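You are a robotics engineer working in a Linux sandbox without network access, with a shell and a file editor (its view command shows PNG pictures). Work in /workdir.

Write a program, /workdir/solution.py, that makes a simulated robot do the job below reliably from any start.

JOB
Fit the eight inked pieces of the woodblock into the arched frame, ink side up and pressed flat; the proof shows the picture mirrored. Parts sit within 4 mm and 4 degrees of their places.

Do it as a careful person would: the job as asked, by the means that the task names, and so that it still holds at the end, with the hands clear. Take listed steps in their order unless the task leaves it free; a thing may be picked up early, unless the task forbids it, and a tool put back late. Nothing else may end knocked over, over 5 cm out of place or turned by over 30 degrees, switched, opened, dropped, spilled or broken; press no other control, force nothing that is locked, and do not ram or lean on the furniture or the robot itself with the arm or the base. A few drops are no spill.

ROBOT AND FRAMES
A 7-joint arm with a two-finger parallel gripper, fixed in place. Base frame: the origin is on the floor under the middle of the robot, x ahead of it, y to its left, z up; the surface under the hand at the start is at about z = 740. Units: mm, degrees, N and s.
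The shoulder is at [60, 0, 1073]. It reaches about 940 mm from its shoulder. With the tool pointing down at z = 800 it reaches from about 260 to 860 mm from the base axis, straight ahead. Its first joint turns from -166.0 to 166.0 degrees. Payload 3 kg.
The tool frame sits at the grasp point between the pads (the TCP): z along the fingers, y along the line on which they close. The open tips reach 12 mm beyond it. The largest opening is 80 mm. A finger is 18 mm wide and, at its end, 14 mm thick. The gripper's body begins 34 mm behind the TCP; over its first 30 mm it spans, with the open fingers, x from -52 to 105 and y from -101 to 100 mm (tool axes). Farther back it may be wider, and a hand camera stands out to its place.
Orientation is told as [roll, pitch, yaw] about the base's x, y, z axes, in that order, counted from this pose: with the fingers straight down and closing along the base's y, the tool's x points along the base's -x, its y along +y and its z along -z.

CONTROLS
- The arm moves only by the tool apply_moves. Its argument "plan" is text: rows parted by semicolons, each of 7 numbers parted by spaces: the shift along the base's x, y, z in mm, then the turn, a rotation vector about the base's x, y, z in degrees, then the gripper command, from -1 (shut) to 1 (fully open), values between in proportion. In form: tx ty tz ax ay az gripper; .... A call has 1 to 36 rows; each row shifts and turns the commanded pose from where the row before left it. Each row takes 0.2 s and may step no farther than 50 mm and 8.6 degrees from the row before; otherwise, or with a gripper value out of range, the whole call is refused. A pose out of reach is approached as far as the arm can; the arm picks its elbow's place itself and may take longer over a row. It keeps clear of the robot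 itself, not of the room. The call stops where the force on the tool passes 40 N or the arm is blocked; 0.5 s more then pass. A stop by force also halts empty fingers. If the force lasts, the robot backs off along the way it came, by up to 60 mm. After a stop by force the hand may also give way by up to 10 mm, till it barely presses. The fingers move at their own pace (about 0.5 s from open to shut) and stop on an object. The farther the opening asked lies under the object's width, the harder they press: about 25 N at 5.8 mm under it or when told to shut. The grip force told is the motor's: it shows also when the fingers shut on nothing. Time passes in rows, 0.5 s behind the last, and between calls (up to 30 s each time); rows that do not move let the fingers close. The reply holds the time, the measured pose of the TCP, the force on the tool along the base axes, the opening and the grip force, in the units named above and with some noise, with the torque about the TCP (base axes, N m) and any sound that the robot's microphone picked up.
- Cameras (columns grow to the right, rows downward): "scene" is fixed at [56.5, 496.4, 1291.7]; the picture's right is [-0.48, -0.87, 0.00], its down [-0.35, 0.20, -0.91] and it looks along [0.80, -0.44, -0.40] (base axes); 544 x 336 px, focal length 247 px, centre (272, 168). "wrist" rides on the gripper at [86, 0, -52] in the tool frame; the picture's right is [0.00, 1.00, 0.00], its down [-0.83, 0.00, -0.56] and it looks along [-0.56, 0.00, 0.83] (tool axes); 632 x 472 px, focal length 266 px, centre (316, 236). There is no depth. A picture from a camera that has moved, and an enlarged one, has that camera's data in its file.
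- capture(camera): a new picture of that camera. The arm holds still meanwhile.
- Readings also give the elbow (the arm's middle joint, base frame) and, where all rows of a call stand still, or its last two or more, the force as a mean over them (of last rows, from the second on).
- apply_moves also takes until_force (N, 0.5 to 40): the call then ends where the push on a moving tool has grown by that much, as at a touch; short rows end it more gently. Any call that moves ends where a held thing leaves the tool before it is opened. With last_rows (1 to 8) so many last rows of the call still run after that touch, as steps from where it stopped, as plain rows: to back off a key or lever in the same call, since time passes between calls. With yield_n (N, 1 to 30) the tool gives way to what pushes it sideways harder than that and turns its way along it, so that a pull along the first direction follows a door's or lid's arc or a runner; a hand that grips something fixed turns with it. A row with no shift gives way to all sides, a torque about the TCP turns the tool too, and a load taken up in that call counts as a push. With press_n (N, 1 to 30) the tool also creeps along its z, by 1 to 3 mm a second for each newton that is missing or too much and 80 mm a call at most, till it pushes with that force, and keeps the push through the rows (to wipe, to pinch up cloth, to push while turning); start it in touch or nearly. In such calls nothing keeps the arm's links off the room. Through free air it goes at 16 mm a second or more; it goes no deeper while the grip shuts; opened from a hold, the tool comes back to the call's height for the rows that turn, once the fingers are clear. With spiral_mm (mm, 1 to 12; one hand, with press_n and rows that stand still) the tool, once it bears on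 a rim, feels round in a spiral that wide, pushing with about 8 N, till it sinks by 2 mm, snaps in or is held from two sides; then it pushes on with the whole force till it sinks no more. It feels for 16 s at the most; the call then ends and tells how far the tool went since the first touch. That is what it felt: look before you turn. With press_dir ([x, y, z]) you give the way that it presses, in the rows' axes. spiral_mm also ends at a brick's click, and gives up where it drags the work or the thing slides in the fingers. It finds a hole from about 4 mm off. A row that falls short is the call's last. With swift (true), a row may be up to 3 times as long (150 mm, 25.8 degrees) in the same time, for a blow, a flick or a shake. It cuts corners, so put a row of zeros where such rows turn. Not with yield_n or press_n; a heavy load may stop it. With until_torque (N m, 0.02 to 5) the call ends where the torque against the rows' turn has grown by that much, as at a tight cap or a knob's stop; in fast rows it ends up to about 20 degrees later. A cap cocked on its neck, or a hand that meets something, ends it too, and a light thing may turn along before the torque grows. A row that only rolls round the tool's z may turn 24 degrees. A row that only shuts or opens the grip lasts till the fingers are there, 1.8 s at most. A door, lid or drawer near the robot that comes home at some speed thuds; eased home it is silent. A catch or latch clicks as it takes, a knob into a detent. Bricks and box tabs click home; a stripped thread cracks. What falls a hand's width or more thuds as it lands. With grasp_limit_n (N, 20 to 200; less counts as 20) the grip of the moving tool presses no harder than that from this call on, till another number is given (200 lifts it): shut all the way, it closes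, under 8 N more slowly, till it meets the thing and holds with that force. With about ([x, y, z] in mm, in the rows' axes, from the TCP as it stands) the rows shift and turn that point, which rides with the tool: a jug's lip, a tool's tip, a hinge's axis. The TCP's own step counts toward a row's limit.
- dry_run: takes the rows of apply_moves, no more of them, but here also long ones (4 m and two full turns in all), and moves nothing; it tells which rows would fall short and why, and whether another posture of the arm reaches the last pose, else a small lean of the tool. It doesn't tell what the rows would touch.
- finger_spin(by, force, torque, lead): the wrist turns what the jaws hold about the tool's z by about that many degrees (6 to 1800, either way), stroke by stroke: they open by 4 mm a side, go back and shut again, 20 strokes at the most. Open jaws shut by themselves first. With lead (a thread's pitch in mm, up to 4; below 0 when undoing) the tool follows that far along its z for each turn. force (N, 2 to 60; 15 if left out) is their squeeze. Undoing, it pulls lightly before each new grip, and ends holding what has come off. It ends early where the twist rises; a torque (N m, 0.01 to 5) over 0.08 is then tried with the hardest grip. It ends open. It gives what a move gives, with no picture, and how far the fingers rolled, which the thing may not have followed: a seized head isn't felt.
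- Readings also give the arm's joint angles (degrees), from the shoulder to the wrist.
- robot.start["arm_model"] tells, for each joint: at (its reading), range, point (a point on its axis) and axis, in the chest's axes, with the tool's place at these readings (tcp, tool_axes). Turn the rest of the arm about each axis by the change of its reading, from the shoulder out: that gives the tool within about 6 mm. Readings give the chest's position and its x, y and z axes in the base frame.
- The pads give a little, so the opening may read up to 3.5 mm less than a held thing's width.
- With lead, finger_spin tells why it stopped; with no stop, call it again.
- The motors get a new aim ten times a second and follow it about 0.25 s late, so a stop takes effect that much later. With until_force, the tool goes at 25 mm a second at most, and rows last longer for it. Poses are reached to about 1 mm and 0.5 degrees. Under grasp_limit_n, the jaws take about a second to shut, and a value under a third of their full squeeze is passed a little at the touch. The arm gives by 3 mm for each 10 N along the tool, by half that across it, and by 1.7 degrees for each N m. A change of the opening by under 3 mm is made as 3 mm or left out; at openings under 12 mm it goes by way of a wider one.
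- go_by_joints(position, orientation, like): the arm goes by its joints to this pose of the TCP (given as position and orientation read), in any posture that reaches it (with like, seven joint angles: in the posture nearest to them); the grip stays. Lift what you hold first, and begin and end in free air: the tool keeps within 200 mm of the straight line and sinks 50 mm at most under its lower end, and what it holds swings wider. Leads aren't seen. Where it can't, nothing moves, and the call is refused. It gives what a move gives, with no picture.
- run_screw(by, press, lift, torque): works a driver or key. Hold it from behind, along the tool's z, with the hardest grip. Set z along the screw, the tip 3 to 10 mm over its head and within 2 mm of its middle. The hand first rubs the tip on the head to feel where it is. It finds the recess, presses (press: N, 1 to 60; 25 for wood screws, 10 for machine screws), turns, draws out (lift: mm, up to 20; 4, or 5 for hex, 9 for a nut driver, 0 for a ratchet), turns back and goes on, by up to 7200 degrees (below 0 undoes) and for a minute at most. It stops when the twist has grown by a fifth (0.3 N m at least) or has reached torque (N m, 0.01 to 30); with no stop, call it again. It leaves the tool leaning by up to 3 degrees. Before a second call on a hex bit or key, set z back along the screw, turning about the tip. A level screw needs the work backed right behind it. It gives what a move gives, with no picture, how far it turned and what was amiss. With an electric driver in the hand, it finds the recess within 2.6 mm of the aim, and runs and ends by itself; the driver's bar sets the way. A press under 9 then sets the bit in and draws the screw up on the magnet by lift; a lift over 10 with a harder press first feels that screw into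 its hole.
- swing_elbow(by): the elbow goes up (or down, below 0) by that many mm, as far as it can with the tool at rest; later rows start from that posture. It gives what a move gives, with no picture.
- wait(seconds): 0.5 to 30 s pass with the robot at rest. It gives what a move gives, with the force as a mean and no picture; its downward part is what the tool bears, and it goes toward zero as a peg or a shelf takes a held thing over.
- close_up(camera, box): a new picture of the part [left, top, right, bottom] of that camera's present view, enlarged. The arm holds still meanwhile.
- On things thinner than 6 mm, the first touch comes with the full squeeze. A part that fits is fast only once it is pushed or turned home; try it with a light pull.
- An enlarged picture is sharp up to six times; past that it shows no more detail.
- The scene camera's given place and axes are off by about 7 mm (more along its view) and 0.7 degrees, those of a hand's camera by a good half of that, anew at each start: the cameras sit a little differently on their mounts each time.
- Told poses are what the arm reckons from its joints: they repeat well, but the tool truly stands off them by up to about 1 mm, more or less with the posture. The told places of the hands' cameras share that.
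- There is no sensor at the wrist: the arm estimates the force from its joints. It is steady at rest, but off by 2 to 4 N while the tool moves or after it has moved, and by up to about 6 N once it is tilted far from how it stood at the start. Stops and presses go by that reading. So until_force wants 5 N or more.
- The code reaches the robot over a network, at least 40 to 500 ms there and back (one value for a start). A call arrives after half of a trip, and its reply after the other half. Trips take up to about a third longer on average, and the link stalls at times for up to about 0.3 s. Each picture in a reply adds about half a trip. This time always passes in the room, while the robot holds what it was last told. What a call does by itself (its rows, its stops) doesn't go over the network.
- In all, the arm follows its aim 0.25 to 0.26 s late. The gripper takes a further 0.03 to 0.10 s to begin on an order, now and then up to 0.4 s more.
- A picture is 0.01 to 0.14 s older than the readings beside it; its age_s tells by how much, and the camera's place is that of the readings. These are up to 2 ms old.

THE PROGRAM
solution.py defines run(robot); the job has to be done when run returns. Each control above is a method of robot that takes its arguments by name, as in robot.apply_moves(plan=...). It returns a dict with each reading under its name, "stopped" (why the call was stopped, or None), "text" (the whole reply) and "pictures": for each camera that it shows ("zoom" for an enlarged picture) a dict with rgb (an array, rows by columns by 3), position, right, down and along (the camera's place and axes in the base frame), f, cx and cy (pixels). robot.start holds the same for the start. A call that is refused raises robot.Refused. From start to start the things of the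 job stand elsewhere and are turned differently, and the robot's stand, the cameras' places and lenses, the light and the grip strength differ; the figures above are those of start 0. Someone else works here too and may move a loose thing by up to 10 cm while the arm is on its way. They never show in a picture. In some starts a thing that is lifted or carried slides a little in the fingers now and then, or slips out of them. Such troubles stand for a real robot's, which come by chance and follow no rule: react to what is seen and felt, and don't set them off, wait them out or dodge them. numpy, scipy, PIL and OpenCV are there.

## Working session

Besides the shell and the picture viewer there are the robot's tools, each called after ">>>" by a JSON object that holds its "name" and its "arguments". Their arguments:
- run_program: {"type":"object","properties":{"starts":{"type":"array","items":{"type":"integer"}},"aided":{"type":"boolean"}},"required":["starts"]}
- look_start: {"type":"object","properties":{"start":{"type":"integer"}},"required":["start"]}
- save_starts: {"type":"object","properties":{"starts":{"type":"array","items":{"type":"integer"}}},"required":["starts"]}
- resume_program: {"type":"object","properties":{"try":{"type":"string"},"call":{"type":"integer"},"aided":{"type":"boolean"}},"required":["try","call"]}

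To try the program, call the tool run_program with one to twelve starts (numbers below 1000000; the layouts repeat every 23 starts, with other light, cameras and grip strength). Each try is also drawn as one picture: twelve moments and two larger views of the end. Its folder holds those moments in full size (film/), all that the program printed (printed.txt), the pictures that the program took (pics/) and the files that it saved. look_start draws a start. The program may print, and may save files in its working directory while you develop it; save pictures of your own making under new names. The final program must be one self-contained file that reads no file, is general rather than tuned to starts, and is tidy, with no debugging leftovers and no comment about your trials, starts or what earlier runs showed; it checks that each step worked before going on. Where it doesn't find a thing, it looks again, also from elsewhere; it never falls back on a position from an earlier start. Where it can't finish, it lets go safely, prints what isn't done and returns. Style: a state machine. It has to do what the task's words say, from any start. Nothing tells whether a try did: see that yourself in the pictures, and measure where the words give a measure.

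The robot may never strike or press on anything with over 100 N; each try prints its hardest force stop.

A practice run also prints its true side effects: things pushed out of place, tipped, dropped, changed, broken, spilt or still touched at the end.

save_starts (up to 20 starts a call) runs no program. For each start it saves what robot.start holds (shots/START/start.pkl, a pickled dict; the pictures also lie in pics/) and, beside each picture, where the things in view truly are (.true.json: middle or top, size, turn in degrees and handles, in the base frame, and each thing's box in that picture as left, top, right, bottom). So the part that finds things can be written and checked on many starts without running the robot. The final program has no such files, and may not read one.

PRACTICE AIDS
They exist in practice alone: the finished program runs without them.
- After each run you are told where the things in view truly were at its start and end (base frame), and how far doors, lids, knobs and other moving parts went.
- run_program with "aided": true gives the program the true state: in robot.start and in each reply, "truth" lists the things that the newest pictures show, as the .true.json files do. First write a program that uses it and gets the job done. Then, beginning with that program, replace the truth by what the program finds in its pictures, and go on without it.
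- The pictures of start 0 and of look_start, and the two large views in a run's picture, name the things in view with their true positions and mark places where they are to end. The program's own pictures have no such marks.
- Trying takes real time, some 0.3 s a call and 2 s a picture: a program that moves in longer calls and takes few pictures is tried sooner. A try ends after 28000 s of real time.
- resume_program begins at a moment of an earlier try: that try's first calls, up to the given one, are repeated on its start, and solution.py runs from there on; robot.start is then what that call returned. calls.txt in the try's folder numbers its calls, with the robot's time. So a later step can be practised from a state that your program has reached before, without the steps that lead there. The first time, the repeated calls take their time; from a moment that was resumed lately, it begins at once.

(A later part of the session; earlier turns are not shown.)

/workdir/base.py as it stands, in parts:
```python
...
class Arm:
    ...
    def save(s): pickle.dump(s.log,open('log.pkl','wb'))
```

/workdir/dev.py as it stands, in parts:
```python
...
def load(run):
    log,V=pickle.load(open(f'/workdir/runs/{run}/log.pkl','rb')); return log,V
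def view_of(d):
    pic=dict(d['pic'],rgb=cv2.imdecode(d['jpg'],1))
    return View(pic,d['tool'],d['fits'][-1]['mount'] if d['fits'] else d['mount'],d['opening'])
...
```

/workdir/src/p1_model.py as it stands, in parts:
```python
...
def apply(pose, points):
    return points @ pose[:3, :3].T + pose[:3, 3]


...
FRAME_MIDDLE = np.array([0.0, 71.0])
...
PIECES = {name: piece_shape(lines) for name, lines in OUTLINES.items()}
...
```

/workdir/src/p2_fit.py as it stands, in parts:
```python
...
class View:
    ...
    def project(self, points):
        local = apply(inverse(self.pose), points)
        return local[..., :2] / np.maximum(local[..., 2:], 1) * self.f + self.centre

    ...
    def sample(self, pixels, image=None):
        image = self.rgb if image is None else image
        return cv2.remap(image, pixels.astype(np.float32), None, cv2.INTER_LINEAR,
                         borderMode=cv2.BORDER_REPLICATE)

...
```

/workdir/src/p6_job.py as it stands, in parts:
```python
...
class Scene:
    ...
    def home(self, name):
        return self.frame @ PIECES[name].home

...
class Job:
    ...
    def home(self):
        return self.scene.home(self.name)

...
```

```bash
cd /workdir && sed -n 1,330p src/p6_job.py
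```

```text
# --------------------------------------------------------------------- the job

WORK_LEVEL = 770.0      # about where things are first looked for
APPROACH = 70.0         # the first look before a grasp is taken from this far back,
LAST_LOOK = 18.0        # and the last from this far
HOVER = THICKNESS + 5   # a piece is lined up this far over its place
FALLEN = 45.0           # a piece that leans more than this is not taken by its walls
TRIES = 20              # how many steps may be begun for one piece
SEARCHES = 8            # how often the frame may be looked for

# Lookouts as (radius, bearing from the frame's, twist of the hand).
LOOKOUTS = [*((600, bearing, 0) for bearing in (-30, 30, 0, -60, 60)),
            *((620, bearing, 150) for bearing in (40, 0, -40)),
            *((500, bearing, 70) for bearing in (-80, -40, 0, 40, 80))]


def miss_of(shape, pose, target):
    """How far a shape's outline lies beside that of a target pose, and how far above or below."""
    corners = at_height(shape.outline, 0)
    off = apply(pose, corners) - apply(target, corners)
    return np.linalg.norm(off[:, :2], axis=1).max(), abs(off[:, 2]).max()


def heights_of(shape, pose):
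    return apply(pose, shape.corners)[:, 2]


def tipping(shape, pose, way):
    """The moves that tip a piece along a way over its lower edge, by 0 to 90 degrees."""
    corners = apply(pose, shape.corners)
    edge = pose[:3, 3] + way * ((corners - pose[:3, 3]) @ way).max()
    edge[2] = corners[:, 2].min()
    return [pose_of(edge, turn(np.cross(UP, way), angle)) @ pose_of(-edge)
            for angle in range(0, 91, 9)]


def hand_eye(sightings, frame):
    """The camera's mount and the frame's level pose that make (view, fit) pairs agree.

    The frame keeps its height. Gives both, and the mean disagreement that is left.
    """
    corners, mount = at_height(FRAME.outline, 0), sightings[0][0].mount
    seen = [apply(inverse(view.pose) @ found.pose, corners) for view, found in sightings]

    def poses(x):
        return mount @ stepped(np.eye(4), x[:6]), stepped(frame, np.r_[x[6:8], 0, 0, 0, x[8]])

    def misses(x):
        camera, place = poses(x)
        return np.ravel([apply(view.tool @ camera, points) - apply(place, corners)
                         for (view, _), points in zip(sightings, seen)])

    solution = optimize.least_squares(misses, np.zeros(9), loss="soft_l1", f_scale=0.4)
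    return *poses(solution.x), abs(solution.fun).mean()


def press_points(shape):
    """Where to press a piece: its middle and, if it is long, near both ends."""
    spread, axes = np.linalg.eigh(moments_of(shape.outline)[2])
    grid = np.mgrid[-100:100:2, -50:50:2].reshape(2, -1).T
    grid = grid[signed_distance(shape.outline, grid) < -8]
    aims = np.outer([0, -1.2, 1.2] if shape.radius > 55 else [0], np.sqrt(spread[1]) * axes[:, 1])
    return at_height([grid[np.linalg.norm(grid - aim, axis=1).argmin()] for aim in aims], 0)


class Scene:
    """What is known of the frame and the pieces."""

    def __init__(self, frame):
        self.frame = frame
        self.loose = {}         # the poses of the pieces that lie about
        self.placed = {}        # the poses of those at their places, in the frame's axes
        self.pressed = set()    # the placed ones that have been felt to lie flat

    @property
    def rim(self):
        return self.frame[2, 3]

    def home(self, name):
        return self.frame @ PIECES[name].home

    def pose(self, name):
        return self.frame @ self.placed[name] if name in self.placed else self.loose[name]

    def offset(self, name):
        return miss_of(PIECES[name], self.pose(name), self.home(name))[0]

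    def missing(self):
        return [name for name in PIECES if name not in self.loose and name not in self.placed]

    def seated(self, name):
        """Whether a piece is in; while others are to come, it must leave them their room."""
        return name in self.pressed and self.offset(name) < (3 if len(self.placed) == 8 else 2)

    def in_the_way(self, name):
        if name not in self.loose:
            return name in self.placed
        corners = apply(inverse(self.frame) @ self.loose[name], PIECES[name].corners)
        return signed_distance(FRAME.hole, corners[:, :2]).min() < 5

    def forget(self, name):
        self.loose.pop(name, None)
        self.placed.pop(name, None)
        self.pressed.discard(name)

    def note(self, name, pose):
        """Takes a piece's pose as that of a placed or of a loose one."""
        self.forget(name)
        beside, above = miss_of(PIECES[name], pose, self.home(name))
        if beside < 4 and above < 14 or beside < 10 and above < 3:
            self.placed[name] = inverse(self.frame) @ pose
        else:
            self.loose[name] = pose

    def block(self):
        """The frame and the pieces pressed into it, as a rigid group."""
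        return alone(FRAME) + [(PIECES[name], pose) for name, pose in self.placed.items()
                               if name in self.pressed]

    def solids(self, but=()):
        return [(FRAME, self.frame)] + [(PIECES[name], self.pose(name))
                                        for name in (*self.placed, *self.loose) if name not in but]

    def refit_block(self, view, held=()):
        """Brings the frame's pose up to date from a view; tells whether the view shows it."""
        others = [*self.solids(but=self.pressed)[1:], *held]
        found = fit(self.block(), self.frame, view, LEVEL, 3, others)
        if found.good(0.55, 0.1):
            self.frame = levelled(found.pose, self.rim)
        return found.good(0.55, 0.1)

    def refind(self, name, view):
        """A piece's pose in a view, where it was last seen or near there; None if it is gone."""
        before, others = self.pose(name), self.solids(but=[name])
        found = best_fit(alone(PIECES[name]), before, view, others)
        if found.good(0.8):
            return found.pose
        pose = recognise(name, view, before[:3, 3], 40, others)
        return found.pose if pose is None and found.good() else pose

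    def remeasure(self, name, view):
        """Brings a placed piece up to date from a view of the block."""
        home, others = self.home(name), self.solids(but=[name])
        flat = best_fit(alone(PIECES[name]), levelled(self.pose(name), home[2, 3]), view, others,
                        LEVEL)
        chart = Chart(view, home[:3, 3], PIECES[name].radius + 40)
        if flat.good(0.65) and chart.ink_share(name, flat.pose) > 0.2:
            self.placed[name] = inverse(self.frame) @ levelled(flat.pose, home[2, 3])
            return
        pose = self.refind(name, view)
        self.forget(name)
        if pose is not None and chart.ink_share(name, pose) > 0.2:
            self.note(name, pose)


class Job:
    """The state machine. Each state is a method that returns the next one, or None to end."""

    def __init__(self, robot):
        self.arm = Arm(robot)
        self.scene = Scene(pose_of(self.arm.place_at(560, 0, WORK_LEVEL)))
        self.grasps = {name: grasps_of(shape) for name, shape in PIECES.items()}
        self.tries = dict.fromkeys(PIECES, 0)
        self.presses = dict.fromkeys(PIECES, 0)
        self.calibrated = self.checked = False
        self.searches = self.looks = self.jams = 0
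        self.name = self.grasp = None
        self.held = None        # the pose of the piece in the fingers, in the tool's axes
        self.origin = None      # the pose in which that piece lay
        self.hint = None        # where to begin looking for missing pieces

    def run(self):
        state = self.find_frame
        for _ in range(1000):
            try:
                state = state()
            except Interrupted as reason:
                print(f"A move ended early: {reason}")
                state = self.recover
            if state is None:
                break
        self.finish()

    @property
    def shape(self):
        return PIECES[self.name]

    @property
    def home(self):
        return self.scene.home(self.name)

    def held_solids(self):
        return [] if self.held is None else [(self.shape, self.arm.tool @ self.held)]

    # ---- moves that several states use

    def travel(self, goal):
        """Takes the tool to a pose, over everything that is known and no higher than that."""
        top = max(self.scene.rim + 15, *(heights_of(*solid).max() for solid in self.scene.solids()))
        hang = FINGER_TIP + 10
        if self.held is not None:
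            hang = max(tool[2, 3] - heights_of(self.shape, tool @ self.held).min()
                       for tool in (self.arm.tool, goal))
        self.arm.travel(goal, top + 12 + hang)

    def touch(self, place, force, margin=5.0):
        """Sets the shut fingers down on a place; gives the height at which they bear, or None."""
        arm = self.arm
        over = pose_of(place + (FINGER_TIP + margin) * UP, hand_rotation(arm.polar(place)[1]))
        arm.jaws = 0.0
        self.travel(over)
        depth = 2 * margin + max(0.0, place[2] - self.scene.rim)
        left = arm.feel(-depth * UP, force, pace=max(1.0, margin / 10))
        return arm.tool[2, 3] - FINGER_TIP if left > 1 else None

    def lookouts(self, first):
        """Goes from lookout to lookout, the first over a place; yields a chart from each."""
        arm, middle = self.arm, self.arm.polar(self.scene.frame[:3, 3])[1]
        radius, bearing = arm.polar(first)
        for radius, offset, twist in [(min(radius, 640), bearing - middle, 0), *LOOKOUTS]:
            place = arm.place_at(radius, np.clip(middle + offset, -120, 120), self.scene.rim - 4)
            self.travel(arm.viewpoint(place, 400 if self.held is None else 300, twist, 20))
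            yield Chart(arm.look(), place, 520)

    # ---- states: finding the frame and the pieces

    def find_frame(self):
        scene = self.scene
        self.searches += 1
        for chart in self.lookouts(scene.frame[:3, 3]) if self.searches <= SEARCHES else ():
            for guess in chart.guesses("frame", [np.eye(4)])[:1]:
                pose = recognise("frame", chart.view, guess[:3, 3], 20, self.held_solids(),
                                 scene.block())
                if pose is None or tilt_of(pose) > 6:
                    continue
                scene.frame = levelled(pose, scene.rim if self.calibrated else pose[2, 3])
                if not self.calibrated:
                    return self.feel_floor
                return self.check if self.held is None else self.carry
        print("The frame was not found.")
        return None

    def feel_floor(self):
        """Learns the frame's height by touch."""
        frame = self.scene.frame
        floor = self.touch(frame[:3, 3] - POCKET_DEPTH * UP, force=7, margin=30)
        self.arm.rise(40)
        self.arm.jaws = FULL_OPENING
        if floor is None:
            return self.find_frame
        self.scene.frame = levelled(frame, floor + POCKET_DEPTH)
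        return self.calibrate

    def calibrate(self):
        """Learns how the camera sits on the hand, from views all round the frame."""
        frame, mount, error, views = self.scene.frame, self.arm.mount, np.inf, []
        for twist, pitch in ((0, 34), (-75, 0), (90, 0), (170, 0)):
            self.travel(self.arm.viewpoint(frame[:3, 3], 230, twist, pitch))
            views.append(self.arm.look())
        for slack in (12, 5, 2):
            fits = [fit(alone(FRAME), frame, view, FREE, slack) for view in views]
            sightings = [(view, found) for view, found in zip(views, fits) if found.good()]
            if len(sightings) >= 3:
                mount, frame, error = hand_eye(sightings, frame)
                for view in views:
                    view.mount = mount
        if error > 0.6:
            return self.find_frame
        self.scene.frame, self.arm.mount, self.calibrated = frame, mount, True
        return self.find_pieces

    def find_pieces(self):
        scene, hint, self.hint = self.scene, self.hint, None
        self.arm.jaws = FULL_OPENING
        for count, chart in enumerate(self.lookouts(scene.frame[:3, 3] if hint is None else hint)):
            for name in scene.missing():
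                self.spot(name, chart, thorough=count > 2)
            if not scene.missing():
                break
        for name in scene.missing():
            self.tries[name] += TRIES // 2
        return self.check if scene.placed else self.choose

    def spot(self, name, chart, thorough):
        """Looks closer at the patches of a chart that may be a piece, till one of them is."""
        shape, known = PIECES[name], self.scene.solids()
        inked = chart.patches(name, shape)
        bare = [place for place in (chart.patches(WALNUT, shape) if thorough else ())
                if room_for(place[None], known) > 15]
        for places in (inked, bare):
            for place in [place for place in places if 230 < self.arm.polar(place)[0] < 940][:3]:
                view = self.arm.look_closer(chart.view, place, shape.radius + 35)
                pose = recognise(name, view, place, 25, known)
                if pose is not None and -35 < pose[2, 3] - self.scene.rim < 60:
                    self.scene.note(name, pose)
                    return

    def lose_sight(self, place):
        """Goes on to look for all loose pieces anew, first at a place."""
        self.scene.loose.clear()
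        self.hint = place
        return self.find_pieces

    def choose(self):
        """Picks the next step: first to finish what lies in the frame, then to fetch more."""
        scene = self.scene
        undone = [name for name in PIECES if not scene.seated(name) and self.tries[name] < TRIES]
        if not undone:
            return None if self.checked else self.check
        self.name = min(undone, key=lambda name: (self.tries[name] // 8, name not in scene.placed,
                                                  not scene.in_the_way(name)))
        self.tries[self.name] += 1
        self.grasp, self.looks, self.jams, self.checked = None, 0, 0, False
        if self.name in scene.placed:
            return self.nudge if self.name in scene.pressed else self.press
        return self.approach if self.name in scene.loose else self.find_pieces

    # ---- choosing a grasp

    def drop_of(self, tool, opening):
        """How far over this pose the tool must stay for the fingers to clear the block."""
        points, drop = apply(tool, finger_points(opening)), 0.0
        for solid, pose in self.scene.solids(but=[self.name, *self.scene.loose]):
            local = apply(inverse(pose), points)
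            over = solid.plan_distance(local[:, :2]) < 1.5
            drop = max(drop, (0.8 - local[over, 2]).max(initial=0))
        return drop

    def placing_cost(self, hold, width):
        """What speaks against putting the piece in with this hold; infinite if it can't be."""
```

```bash
cd /workdir && sed -n 331,640p src/p6_job.py; cat src/z_debug.py; cat dev.py; cat vz.py; cat build.py
```

```text
        tool = self.home @ hold
        headroom = apply(tool, PALM_POINTS)[:, 2].min() - self.home[2, 3]
        if not self.arm.reaches(shifted(tool, HOVER * UP)) or headroom < 8:
            return np.inf
        return 0.1 * max(0, 25 - headroom) + 0.15 * self.drop_of(tool, width + 8)

    def taking_cost(self, grasp, piece):
        """What speaks against taking the piece like this; infinite if it can't be."""
        tool = grasp.tool_at(piece)
        if not (self.arm.reaches(tool) and self.arm.reaches(backed_off(tool, APPROACH))):
            return np.inf
        fingers, palm = apply(tool, finger_points(grasp.opening)), apply(tool, PALM_POINTS)
        board = self.scene.rim - FRAME_HEIGHT
        ground = min(board, heights_of(self.shape, piece).min())
        headroom = palm[:, 2].min() - board
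        if fingers[:, 2].min() < ground + 2 or headroom < 8:
            return np.inf
        solids = [*self.scene.solids(but=[self.name]), (self.shape, piece)]
        room = min(room_for(fingers, solids), room_for(palm, solids) - 4)
        if room < 1.5:
            return np.inf
        return 0.7 * max(0, 5 - room) + 0.1 * max(0, 25 - headroom)

    def plan_grasp(self, piece):
        """The best grasp for the piece in a pose, or None; the last one is kept if it will do."""
        grasps, upright = self.grasps[self.name], tilt_of(piece) < FALLEN
        if not upright:
            on_side = tilt_of(piece) < 180 - FALLEN
            grasps = face_grasps_of(self.shape, piece) if on_side else back_grasps_of(grasps)

        def cost_of(grasp):
            cost = grasp.cost + self.taking_cost(grasp, piece)
            if upright and cost < np.inf:
                cost += self.placing_cost(grasp.hold, grasp.width)
            return cost

        best, least = None, np.inf
        if self.grasp is not None and cost_of(self.grasp) < np.inf:
            best, least = self.grasp, cost_of(self.grasp) - 2
        for grasp in sorted(grasps, key=lambda grasp: grasp.cost):
            if grasp.cost >= least:
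                break
            cost = cost_of(grasp)
            if cost < least:
                best, least = grasp, cost
        return best

    # ---- states: picking up

    def approach(self):
        """Goes over the piece and looks how it lies."""
        arm, before = self.arm, self.scene.loose[self.name]
        grasp = self.grasp = self.plan_grasp(before)
        arm.jaws = FULL_OPENING
        self.travel(arm.viewpoint(before[:3, 3], 190) if grasp is None
                    else backed_off(grasp.tool_at(before), APPROACH))
        pose = self.scene.refind(self.name, arm.look())
        if pose is None:
            return self.lose_sight(before[:3, 3])
        self.scene.loose[self.name] = pose
        self.looks += 1
        if self.plan_grasp(pose) is not grasp or distance(before, pose)[0] > 20:
            return self.approach if self.looks < 5 else self.choose
        return self.drag if grasp is None else self.close_in

    def close_in(self):
        """Brings the open fingers just over the piece, and looks whether it is still there."""
        arm, before = self.arm, self.scene.loose[self.name]
        arm.jaws = self.grasp.opening
        arm.settle(backed_off(self.grasp.tool_at(before), LAST_LOOK))
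        others = self.scene.solids(but=[self.name])
        found = best_fit(alone(self.shape), before, arm.look(), others, (5, 5, 2, 2, 2, 5))
        if found.good(0.6, 0.15) and miss_of(self.shape, found.pose, before)[0] < 3:
            return self.take
        arm.follow(backed_off(arm.tool, APPROACH - LAST_LOOK))
        return self.approach if self.looks < 5 else self.choose

    def take(self):
        arm, grasp = self.arm, self.grasp
        self.origin = self.scene.loose.pop(self.name)
        if arm.feel(LAST_LOOK * arm.tool[:3, 2], force=8, pace=2) < 3.5:
            arm.set_jaws(0)
            if abs(arm.opening + 1 - grasp.width) < 4:
                self.held = inverse(grasp.hold)
                self.presses[self.name] = 0
                arm.rise(30)
                return self.carry if tilt_of(self.origin) < FALLEN else self.set_aside
            arm.set_jaws(grasp.opening)
        grasp.cost += 2
        arm.follow(backed_off(arm.tool, APPROACH))
        return self.lose_sight(self.origin[:3, 3])

    # ---- states: putting in

    def refit_held(self, view):
        """Measures how the piece lies in the fingers; tells whether it can be put in like that."""
        found = best_fit(alone(self.shape), view.tool @ self.held, view, give=GRIPPED,
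                         anchor=view.tool @ inverse(self.grasp.hold), axes=view.tool[:3, :3])
        if found.good():
            self.held = inverse(view.tool) @ found.pose
        return found.good() and self.placing_cost(inverse(self.held), self.arm.opening) < np.inf

    def tool_for(self, height):
        """The tool's pose that holds the piece so far over its place."""
        return shifted(self.home, height * UP) @ inverse(self.held)

    def carry(self):
        if not self.refit_held(self.arm.look()):
            return self.put_back
        self.travel(self.tool_for(HOVER + 10))
        self.looks = 0
        return self.align

    def align(self):
        """Measures piece and block in one picture, and closes the gap between them."""
        view = self.arm.look()
        self.looks += 1
        if not self.refit_held(view) or self.looks > 8:
            return self.put_back
        if not self.scene.refit_block(view, self.held_solids()):
            return self.find_frame
        beside, above = miss_of(self.shape, view.tool @ self.held, shifted(self.home, HOVER * UP))
        if above < 2 and beside < 0.5 + 0.2 * self.looks:
            return self.lower
        self.arm.settle(self.tool_for(HOVER))
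        return self.align

    def lower(self):
        """Lets the piece down as far as the fingers have room; if it catches, tries anew."""
        arm, seat = self.arm, self.tool_for(0)
        level = seat[2, 3] + self.drop_of(seat, arm.opening + 9)
        for force in (7, 14):
            if arm.feel((level - arm.tool[2, 3]) * UP, force) < 2.5:
                return self.let_go
        self.jams += 1
        self.looks = 0
        arm.rise(seat[2, 3] + HOVER - arm.tool[2, 3], pace=8)
        return self.align if self.jams < 3 else self.put_back

    def let_go(self):
        arm = self.arm
        arm.set_jaws(arm.opening + 9)
        self.held = None
        self.scene.note(self.name, self.home)
        arm.rise(25, pace=10)
        return self.check

    def check(self):
        """Looks at the whole block and measures the pieces that have been put in."""
        arm, scene = self.arm, self.scene
        arm.jaws = FULL_OPENING
        self.travel(arm.viewpoint(scene.frame[:3, 3], 190))
        view = arm.look()
        if not scene.refit_block(view):
            return self.find_frame
        for name in reversed(list(scene.placed)):
            scene.remeasure(name, view)
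        self.checked = True
        return self.choose

    def press(self):
        """Presses the piece down and feels whether it lies flat; if it won't, it is taken out."""
        scene, pose, top = self.scene, self.scene.pose(self.name), self.home[2, 3]
        self.presses[self.name] += 1
        flat = True
        for place in sorted(apply(pose, press_points(self.shape)), key=lambda place: -place[2]):
            height = self.touch(place, force=10 + 5 * self.presses[self.name])
            self.arm.rise(12)
            flat &= height is not None and abs(height - top) < 1.3
        if flat:
            scene.placed[self.name] = inverse(scene.frame) @ levelled(pose, top)
            scene.pressed.add(self.name)
            self.presses[self.name] = 0
            return self.choose if scene.seated(self.name) else self.check
        if self.presses[self.name] < 3:
            return self.check
        scene.forget(self.name)
        scene.loose[self.name] = pose
        return self.choose

    # ---- states: pieces that lie badly

    def slide(self, pose, goal):
        """Bears on the piece with the shut fingers and draws it along from a pose to another."""
        arm, middle = self.arm, press_points(self.shape)[0]
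        if self.touch(apply(pose, middle), force=7, margin=8) is not None:
            move = levelled(goal, 0) @ inverse(levelled(pose, 0))
            arm.follow(move @ arm.tool, pace=3, press_n=7)
        arm.rise(20)

    def nudge(self):
        """Slides a piece that lies a little beside its place into it."""
        self.slide(self.scene.pose(self.name), self.home)
        return self.check

    def free_move(self, piece, landing, way):
        """The level move after which a piece's landing pose is free and can be taken, or None.

        Of several, it is the shortest and the most nearly along a way.
        """
        others, moves = self.scene.solids(but=[self.name]), []
        outline = at_height(along_outline(self.shape.outline, 6)[0], 2 - THICKNESS)
        for length, veer, spin in itertools.product((30, 60, 90), range(-135, 181, 45),
                                                    (0, -45, 45)):
            step = np.r_[length * turn(UP, veer) @ way, spin * UP]
            move = stepped(piece, step) @ inverse(piece)
            room = room_for(apply(move @ landing, outline), others)
            if room > 4 and 350 < self.arm.polar((move @ landing)[:3, 3])[0] < 800:
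                moves.append((length + 0.5 * abs(veer) + 0.3 * abs(spin) - 2 * min(room, 20), move))
        for _, move in sorted(moves, key=lambda entry: entry[0])[:12]:
            if self.plan_grasp(move @ landing) is not None:
                return move
        return None

    def drag(self):
        """Slides a piece that the fingers can't take to where they can."""
        piece = self.scene.loose[self.name]
        foot = min(heights_of(self.shape, piece).min(), self.scene.rim - POCKET_DEPTH)
        way = piece[:3, 2] if tilt_of(piece) > 10 else self.arm.shoulder - piece[:3, 3]
        move = self.free_move(piece, levelled(piece, foot + THICKNESS), unit(way * (1, 1, 0)))
        if move is None or tilt_of(piece) > FALLEN:
            self.tries[self.name] += 7
            return self.choose
        self.slide(piece, move @ piece)
        return self.lose_sight((move @ piece)[:3, 3])

    def set_down(self, pose):
        """Sets the held piece down about in a pose, by feel, and opens the fingers."""
        arm = self.arm
        self.travel(shifted(pose, 18 * UP) @ inverse(self.held))
        foot = heights_of(self.shape, arm.tool @ self.held).min()
        arm.feel((self.scene.rim - FRAME_HEIGHT - 18 - foot) * UP, force=6, pace=2)
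        pose, self.held = arm.tool @ self.held, None
        arm.set_jaws(arm.opening + 14)
        return pose

    def put_back(self):
        """Returns the held piece to where it lay, to take it afresh."""
        self.grasp.cost += 2
        pose = self.set_down(self.origin)
        self.arm.rise(40)
        return self.lose_sight(pose[:3, 3])

    def way_over(self, piece):
        """The way along the jaws' line in which a fallen piece must tip to turn its ink upward."""
        way = unit(self.arm.tool[:3, 1] * (1, 1, 0))
        return -way if way @ piece[:3, 2] > 0 else way

    def set_aside(self):
        """Sets a fallen piece down where it has room to be pushed over."""
        piece = self.arm.tool @ self.held
        drop = heights_of(self.shape, piece).min() - heights_of(self.shape, self.origin).min()
        piece, way = shifted(piece, -drop * UP), self.way_over(piece)
        self.grasp, grasp = None, self.grasp
        move = self.free_move(piece, tipping(self.shape, piece, way)[-1] @ piece, -way)
        self.grasp = grasp
        self.origin = self.set_down(piece if move is None else move @ piece)
        return self.push_over

    def push_over(self):
        """Leads the top of the piece over its lower edge with one finger, till it falls."""
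        arm, piece, width = self.arm, self.origin, self.grasp.width
        way, middle = self.way_over(piece), apply(piece, -THICKNESS / 2 * UP)
        contact = arm.tool[:3, 3] - way * width / 2 + (3 - FINGER_TIP) * UP
        start = shifted(arm.tool, way * (arm.opening - width) / 2 + 3 * UP)
        path = []
        for move in tipping(self.shape, piece, way):
            path.append(shifted(start, apply(move, contact) - contact + way * len(path) / 2))
            if (apply(move, middle) - middle) @ way > width / 2 + 5:
                break
        arm.follow(*path, pace=4)
        arm.rise(40)
        return self.lose_sight(arm.tool[:3, 3])

    # ---- states: trouble and the end

    def recover(self):
        """Goes on after a move that ended early."""
        arm = self.arm
        if self.held is not None and arm.opening > self.grasp.width - 8:
            self.jams += 1
            if self.jams < 4:
                return self.put_back
        self.held = None
        arm.set_jaws(FULL_OPENING)
        arm.rise(50)
        return self.lose_sight(arm.tool[:3, 3]) if self.calibrated else self.find_frame

    def finish(self):
        """Lets go, takes the hand away and tells how the job stands."""
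        try:
            if self.held is not None:
                self.set_down(self.origin)
            self.arm.set_jaws(FULL_OPENING)
            self.arm.rise(max(0.0, self.scene.rim + 180 - self.arm.tool[2, 3]), pace=30)
        except Interrupted as reason:
            print(f"The hand could not be taken away: {reason}")
        undone = [name for name in PIECES if not self.scene.seated(name)]
        print("Not seated: " + ", ".join(undone) if undone else "All eight pieces are seated.")


def run(robot):
    Job(robot).run()


# ---- practice only
import pickle as _pk, time as _time
_LOG=[]; _VIEWS=[]; _TRUTH={}; _EV=[]
def _say(*a): print(*a, flush=True)
def _f(v): return np.array2string(np.asarray(v,float),precision=2,suppress_small=True,separator=',',max_line_width=200).replace(' ','')
class _Spy:
    def __init__(s,r): s._r=r; s.start=r.start; s.Refused=r.Refused
    def __getattr__(s,k):
        fn=getattr(s._r,k)
        def call(**kw):
            rep=fn(**kw)
            for t in rep.get('truth',None) or []: _TRUTH[t['name']]=t
            if k=='apply_moves':
                rows=np.array([[float(v) for v in r.split()] for r in kw['plan'].split(';')])
                _LOG.append(('move',rows,{a:b for a,b in kw.items() if a!='plan'},{a:b for a,b in rep.items() if a not in('pictures','truth')},len(_VIEWS)))
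                snd=[l for l in rep['text'].split('\n') if 'sound' in l or 'heard' in l]
                if rep['stopped'] or len(kw)>1 or snd:
                    _say('     mv',len(rows),_f(rows[:,:3].sum(0)),{a:b for a,b in kw.items() if a!='plan'},'->',rep['position'],'F',rep['contact_force'],'w',rep['gripper_width'],(rep['stopped'] or '')[:70],snd or '')
            return rep
        return call
_View=View
class View(_View):
    def __init__(s,picture,tool,mount,opening):
        super().__init__(picture,tool,mount,opening); s.n=len(_VIEWS)
        _VIEWS.append(dict(jpg=cv2.imencode('.png',np.asarray(picture['rgb']))[1],pic={k:v for k,v in picture.items() if k!='rgb'},tool=tool,mount=mount,opening=opening,truth=dict(_TRUTH),fits=[],state=None,recs=[],ink={}))
_fit=fit
def _name(sh): return [n for n,s in SHAPES.items() if s is sh][0]
def fit(parts,pose,view,give,slack,solids=(),**prior):
    r=_fit(parts,pose,view,give,slack,solids,**prior)
    _VIEWS[view.n]['fits'].append(dict(parts=[(_name(s),p) for s,p in parts],init=pose,pose=r.pose,match=r.match,seen=r.seen,give=give,slack=slack,solids=[(_name(s),p) for s,p in solids],mount=view.mount,prior=prior))
    return r
_rec=recognise
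def recognise(name,view,near,spread,solids=(),parts=None):
    r=_rec(name,view,near,spread,solids,parts)
    _VIEWS[view.n]['recs'].append(dict(name=name,near=near,spread=spread,solids=[(_name(s),p) for s,p in solids],pose=r))
    return r
_ink=Chart.ink_share
def _ink2(self,name,pose):
    r=_ink(self,name,pose); _VIEWS[self.view.n]['ink'][name]=r; return r
Chart.ink_share=_ink2
_NORMAL={'find_frame':'feel_floor','feel_floor':'calibrate','calibrate':'find_pieces','approach':'close_in approach','close_in':'take','take':'carry','carry':'align','align':'align lower','lower':'let_go','let_go':'check','check':'choose','press':'choose','find_pieces':'choose check','choose':'approach press check None'}
def _wrap(name):
    fn=getattr(Job,name)
    def state(self,*a,**k):
        n=len(_VIEWS); sc=self.scene
        try: nxt=fn(self,*a,**k)
        except Interrupted as e:
            _say(name,self.name,'INTERRUPTED',e); _EV.append('%s:%s!%s'%(name,(self.name or '')[:4],'slip' if 'left the tool' in str(e) else 'stop')); raise
        info=''; nn=getattr(nxt,'__name__','None')
        if nn not in _NORMAL.get(name,'').split(): _EV.append('%s:%s>%s'%(name,(self.name or '')[:4],nn))
        for i in range(n,len(_VIEWS)):
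            best={}; _VIEWS[i]['state']=(name,self.name)
            for f in _VIEWS[i]['fits']:
                if f['match']>=best.get(f['parts'][0][0],{'match':-1})['match']: best[f['parts'][0][0]]=f
            info+=' #%d'%i+''.join('(%s %.2f/%.2f%s)'%(k[:4],f['match'],f['seen'],' i%.2f'%_VIEWS[i]['ink'][k] if k in _VIEWS[i]['ink'] else '') for k,f in best.items())
        if name=='align' and self.held is not None: info+=' err '+_f(step_between(_VIEWS[-1]['tool']@self.held,shifted(self.home,HOVER*UP)))+' fr '+_f([*sc.frame[:2,3],heading_of(sc.frame)])
        if name=='carry' and self.held is not None: info+=' inhand '+_f(step_between(inverse(self.grasp.hold),self.held))+' w %.1f'%self.arm.opening
        if name=='approach' and self.name in sc.loose:
            g=self.grasp; P=sc.loose[self.name]
            info+=' piece %s tilt %.0f r %.0f'%(_f(P[:3,3]),tilt_of(P),self.arm.polar(P[:3,3])[0])
            if g is not None: info+=' grasp %s hd %.0f lean %.0f roll %.0f w %.0f c %.1f'%(_f(g.hold[:3,3]),heading_of(g.hold[:3,:3]@DOWN),tilt_of(g.hold[:3,:3]@DOWN),g.roll,g.width,g.cost+self.taking_cost(g,P))
        if name=='check': info+=' fr '+_f([*sc.frame[:2,3],heading_of(sc.frame)])+' off '+' '.join('%s%s'%(k[:2],_f(np.round(step_between(PIECES[k].home,p),1)[[0,1,5] if tilt_of(p)<.1 else slice(6)])) for k,p in sc.placed.items())
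        if name in('calibrate','feel_floor','find_frame'): info+=' frame '+_f(sc.frame[:3,3])+' mount '+_f(self.arm.mount[:3,3])
        if name!='choose' or nn not in('approach','press'): _say('[%.0f] %s %s -> %s%s'%(self.arm.reading['time_s'],name,self.name,nn,info))
        return nxt
    state.__name__=name
    setattr(Job,name,state)
for _n in [n for n,f in list(vars(Job).items()) if callable(f) and n in STATES_DEBUG]: _wrap(_n)
def _main(job): job.run()
def run(robot):
    import sys, io
    out=sys.stdout; sys.stdout=open('trace.txt','w'); t=_time.time()
    try:
        job=Job(_Spy(robot)); _main(job)
    except Exception:
        import traceback; traceback.print_exc(file=sys.stdout); traceback.print_exc(file=out)
    finally:
        _say('EVENTS',' '.join(_EV))
        sys.stdout.close(); sys.stdout=out
        _pk.dump((_LOG,_VIEWS),open('log.pkl','wb'))
    print('seated',sum(map(job.scene.seated,PIECES)),'pics',len(_VIEWS),'real %.0f'%(_time.time()-t),' '.join(_EV[:14]))
import sys,pickle,glob,time
for f in sorted(glob.glob('/workdir/src/p[1-9]_*.py')): exec(compile(open(f).read(),f,'exec'))
np.set_printoptions(precision=2,suppress=True,linewidth=200)
R0=np.diag([-1.,1.,-1.])
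MOUNT0=pose_of([86,0,-52],np.array([[0,1,0],[-.827,0,-.5622],[-.5622,0,.827]]).T)
def mkview(pose,pic,mount=MOUNT0):
    Rc=Rotation.from_matrix(np.c_[pic['right'],pic['down'],pic['along']]).as_matrix()
    return View(pic,pose_of(pose['position'],Rc@MOUNT0[:3,:3].T),mount,pose['gripper_width'])
def truth_pose(t):
    n=t['name']; sh=FRAME if 'frame' in n else PIECES[n[:-6]]
    c=(sh.outline.min(0)+sh.outline.max(0))/2
    return pose_of(t['centre'],turn(UP,t['yaw']))@pose_of([-c[0],-c[1],sh.height/2])
def draw(view,items,scale=1,gain=1.2,solids=()):
    im=cv2.resize(np.clip(view.rgb[:,:,::-1]*gain,0,255).astype('u1'),None,fx=scale,fy=scale,interpolation=cv2.INTER_CUBIC)
    for sh,pose in items:
        pr=EdgeProbe(view,sh,pose,solids)
        if not len(pr.points): continue
        off,found=pr.by_gradient(2.5)
        for p,o,f,mm in zip(pr.pixels,off,found,pr.mm_per_px):
            cv2.circle(im,tuple(np.round((p+.5)*scale-.5).astype(int)),max(1,int(scale*.6)),(0,255,0) if f and abs(o)<max(.8,.25/mm) else (255,0,255),-1)
    return im
def sheet(l,n,name,size=None):
    l=[cv2.resize(i,size,interpolation=cv2.INTER_AREA) if size else i for i in l]
    while len(l)%n: l.append(np.zeros_like(l[0]))
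    cv2.imwrite('/workdir/v/'+name,np.vstack([np.hstack(l[i:i+n]) for i in range(0,len(l),n)]))
def scatter(sets,xr,yr,size=600):
    im=np.full((size,size,3),255,'u1')
    f=lambda x,y:(int((x-xr[0])/(xr[1]-xr[0])*size),int(size-(y-yr[0])/(yr[1]-yr[0])*size))
    for t in np.arange(-3,6,.5):
        cv2.line(im,f(t,yr[0]),f(t,yr[1]),(200,200,200) if t else (0,0,0)); cv2.line(im,f(xr[0],t),f(xr[1],t),(200,200,200) if t else (0,0,0))
    for pts,c in sets:
        for x,y in pts: cv2.circle(im,f(x,y),2,c,-1)
    return im
BGR={'street':(0,0,0),'gabled house':(0,0,255),'tree':(0,160,0),'stepped house':(0,210,210),'low house':(160,0,120),'day sky':(255,80,0),'evening sky':(200,120,255),'sun':(0,140,255),'side':(20,60,110),'wood':(200,200,0)}
def load(run):
    log,V=pickle.load(open(f'/workdir/runs/{run}/log.pkl','rb')); return log,V
def view_of(d):
    pic=dict(d['pic'],rgb=cv2.imdecode(d['jpg'],1))
    return View(pic,d['tool'],d['fits'][-1]['mount'] if d['fits'] else d['mount'],d['opening'])
def draw_probes(view,placed,solids=(),im=None,scale=1.5,gain=1.2):
    if im is None: im=cv2.resize(np.clip(view.rgb[:,:,::-1]*gain,0,255).astype('u1'),None,fx=scale,fy=scale,interpolation=cv2.INTER_CUBIC)
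    for i,(sh,pose) in enumerate(placed):
        pr=EdgeProbe(view,sh,pose,[*solids,*placed[:i],*placed[i+1:]])
        if not len(pr.points): continue
        off,found=pr.by_gradient(2.5)
        for p,o,f,mm in zip(pr.pixels,off,found,pr.mm_per_px):
            cv2.circle(im,tuple(np.round((p+.5)*scale-.5).astype(int)),1,(0,255,0) if f and abs(o)<max(.8,.25/mm) else (255,0,255) if f else (255,255,0),-1)
    return im
def show(d,scale=1.5,only=None):
    v=view_of(d); best={}
    for f in d['fits']:
        if f['match']>=best.get(f['parts'][0][0],{'match':-1})['match']: best[f['parts'][0][0]]=f
    im=draw_probes(v,[],scale=scale)
    for k,f in best.items():
        if only and k!=only: continue
        draw_probes(v,[(SHAPES[n],f['pose']@p) for n,p in f['parts']],[(SHAPES[n],p) for n,p in f['solids']],im,scale)
    return im
from dev import *
# python vz.py RUN idx name [scale]: crop round a piece with its best fit
ims=[]; a=sys.argv[1:]
while a:
    if '_' in a[0]: log,V=load(a.pop(0))
    i=int(a.pop(0)); nm=[n for n in SHAPES if n.startswith(a[0])][0]; a.pop(0)
    d=V[i]; v=view_of(d); f=max([f for f in d['fits'] if f['parts'][0][0]==nm],key=lambda f:f['match'])
    px=v.project(apply(f['pose'],SHAPES[nm].corners)); lo=np.maximum(px.min(0)-14,0); hi=np.minimum(px.max(0)+14,v.size)
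    sc=min(1500/(hi-lo)[0],420/(hi-lo)[1])
    raw=draw_probes(v,[],scale=sc,gain=1.5); im=draw_probes(v,[(SHAPES[nm],f['pose'])],[(SHAPES[n],p) for n,p in f['solids']],raw.copy(),sc)
    x0,y0,x1,y1=(np.r_[lo,hi]*sc).astype(int)
    ims.append(cv2.copyMakeBorder(im[y0:y1,x0:x1],0,4,0,max(0,1510-(x1-x0)),0)[:,:1510])
    print(i,nm,round(f['match'],2),f['pose'][:3,3],tilt_of(f['pose']))
cv2.imwrite('v/a.png',np.vstack(ims))
import glob,sys
src=''.join(open(f).read().rstrip('\n')+'\n\n\n' for f in sorted(glob.glob('/workdir/src/p[1-9]_*.py'))).rstrip('\n')+'\n'
if 'final' not in sys.argv:
    src+="STATES_DEBUG='find_frame feel_floor calibrate find_pieces choose approach close_in take carry align lower let_go check press recover nudge drag put_back set_aside push_over turn_over'.split()\n"+open('/workdir/src/z_debug.py').read()
    for a in sys.argv[1:]: src+='\n'+open(a).read()
open('/workdir/solution.py','w').write(src); compile(src,'s','exec'); print(len(src.splitlines()),'lines')
```

```bash
cd /workdir && ls runs | tail -14; for d in runs/011_start*; do echo $d; tail -1 $d/trace.txt | cut -c1-900; done; cat t23.py
```

```text
009_start12
010_start5
011_start0
011_start1
011_start11
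011_start13
011_start16
011_start17
011_start18
011_start19
011_start21
011_start4
011_start5
011_start7
runs/011_start0
EVENTS lower:stre>align close_in:step>approach press:low >check press:stre>check choose:low >nudge nudge:low >check press:stre>check close_in:stre>approach take:stre>find_pieces choose:stre>find_pieces press:tree>check choose:tree>nudge nudge:tree>check choose:tree>nudge nudge:tree>check press:low >check press:low >check press:low >check press:low >check press:low >check press:low >check press:low >check press:low >check press:low >check press:low >check press:low >check press:low >check press:low >check choose:step>nudge nudge:step>check approach:stre>choose approach:stre>drag drag:stre>find_pieces press:tree>check press:tree>check press:tree>check press:tree>check press:tree>check press:tree>check press:tree>check press:tree>check press:tree>check press:tree>check press:tree>check close_in:stre>approach close_in:stre>approach take:stre>find_pieces close_in:stre>approach take:stre>find_
runs/011_start1
EVENTS 
runs/011_start11
EVENTS take:stre>find_pieces
runs/011_start13
EVENTS lower:step>align lower:stre>align lower:stre>align lower:stre>put_back put_back:stre>find_pieces choose:gabl>nudge nudge:gabl>check choose:step>nudge nudge:step>check choose:step>nudge nudge:step>check close_in:stre>approach choose:step>nudge nudge:step>check choose:gabl>nudge nudge:gabl>check take:stre>find_pieces check:stre>find_frame find_frame:stre>None
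runs/011_start16
EVENTS lower:low >align
runs/011_start17
EVENTS carry:gabl>put_back put_back:gabl>find_pieces carry:gabl>put_back put_back:gabl>find_pieces carry:gabl>put_back put_back:gabl>find_pieces carry:gabl>put_back put_back:gabl>find_pieces
runs/011_start18
EVENTS take:stre>find_pieces approach:stre>drag drag:stre>choose close_in:day >approach approach:day >find_pieces approach:stre>choose take:stre>find_pieces approach:stre>drag drag:stre>choose
runs/011_start19
EVENTS carry:step>put_back put_back:step>find_pieces take:step!slip recover:step>find_pieces press:step>check choose:step>nudge nudge:step>check choose:step>nudge nudge:step>check choose:step>nudge nudge:step>check choose:step>nudge nudge:step>check
runs/011_start21
EVENTS 
runs/011_start4
EVENTS carry:tree!slip recover:tree>find_pieces close_in:stre>approach take:even!slip recover:even>find_pieces press:stre>check press:stre>check press:stre>check press:stre>check
runs/011_start5
EVENTS take:stre>set_aside set_aside:stre>push_over push_over:stre>find_pieces take:stre>set_aside set_aside:stre>push_over push_over:stre>find_pieces carry:gabl!slip recover:gabl>find_pieces carry:gabl!slip recover:gabl>find_pieces lower:gabl>align align:gabl>put_back put_back:gabl>find_pieces press:stre>check carry:day !slip recover:day >find_pieces carry:even!slip recover:even>find_pieces carry:sun!slip recover:sun>find_pieces
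runs/011_start7
EVENTS 
from dev import *
sh=PIECES['street']; c=sh.home[:2,3]+FRAME_MIDDLE
ims=[]
for s in (0,1,4,7,11,13,16,17,18,19,21):
    log,V=load(f'011_start{s}')
    d=[d for d in V if d['state']==('check','street')][0]
    v=view_of(d); f=[f for f in d['fits'] if f['parts'][0][0]=='street'][0]
    gx,gy=np.meshgrid(np.arange(-104,104,1/7),np.arange(32,-3,-1/7))
    P=np.dstack([gx-c[0],gy-c[1],0*gx])
    im=v.sample(v.project(apply(f['pose'],P)))
    ims.append(np.clip(im[:,:,::-1]*1.4,0,255).astype('u1')); print(s,round(f['match'],2))
cv2.imwrite('v/a.png',np.vstack(ims[:6]))
```

```bash
cd /workdir && cat > t24.py <<'EOF'
from dev import *
# average rectified street faces, aligned by the dashes
sh=PIECES['street']; c=sh.home[:2,3]+FRAME_MIDDLE
ims=[]
gx,gy=np.meshgrid(np.arange(-104,104,1/7),np.arange(32,-3,-1/7))
for s in (0,1,4,7,11,13,16,17,18,19,21):
    log,V=load(f'011_start{s}')
    for d in [d for d in V if d['state'] and d['state'][0]=='check'][:4]:
        v=view_of(d); fs=[f for f in d['fits'] if f['parts'][0][0]=='street']
        if not fs: continue
        f=fs[0]
        if f['match']<.7: continue
        P=np.dstack([gx-c[0],gy-c[1],0*gx])
        im=v.sample(v.project(apply(f['pose'],P))).mean(2)
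        ims.append(im/np.median(im[70:200,100:-100]))
print(len(ims))
m=np.median(ims,0)
np.save('street_mean.npy',m)
log,V=load('011_start1'); d=[d for d in V if d['state'] and d['state'][0]=='check'][-1]
a=cv2.resize(np.clip(view_of(d).rgb[:,:,::-1]*1.3,0,255).astype('u1'),(1456,1087),interpolation=cv2.INTER_CUBIC)[150:900]
cv2.imwrite('v/a.png',np.vstack([np.dstack([np.clip(m*90,0,255).astype('u1')]*3),a]))
EOF
python t24.py
```

```text
39
```

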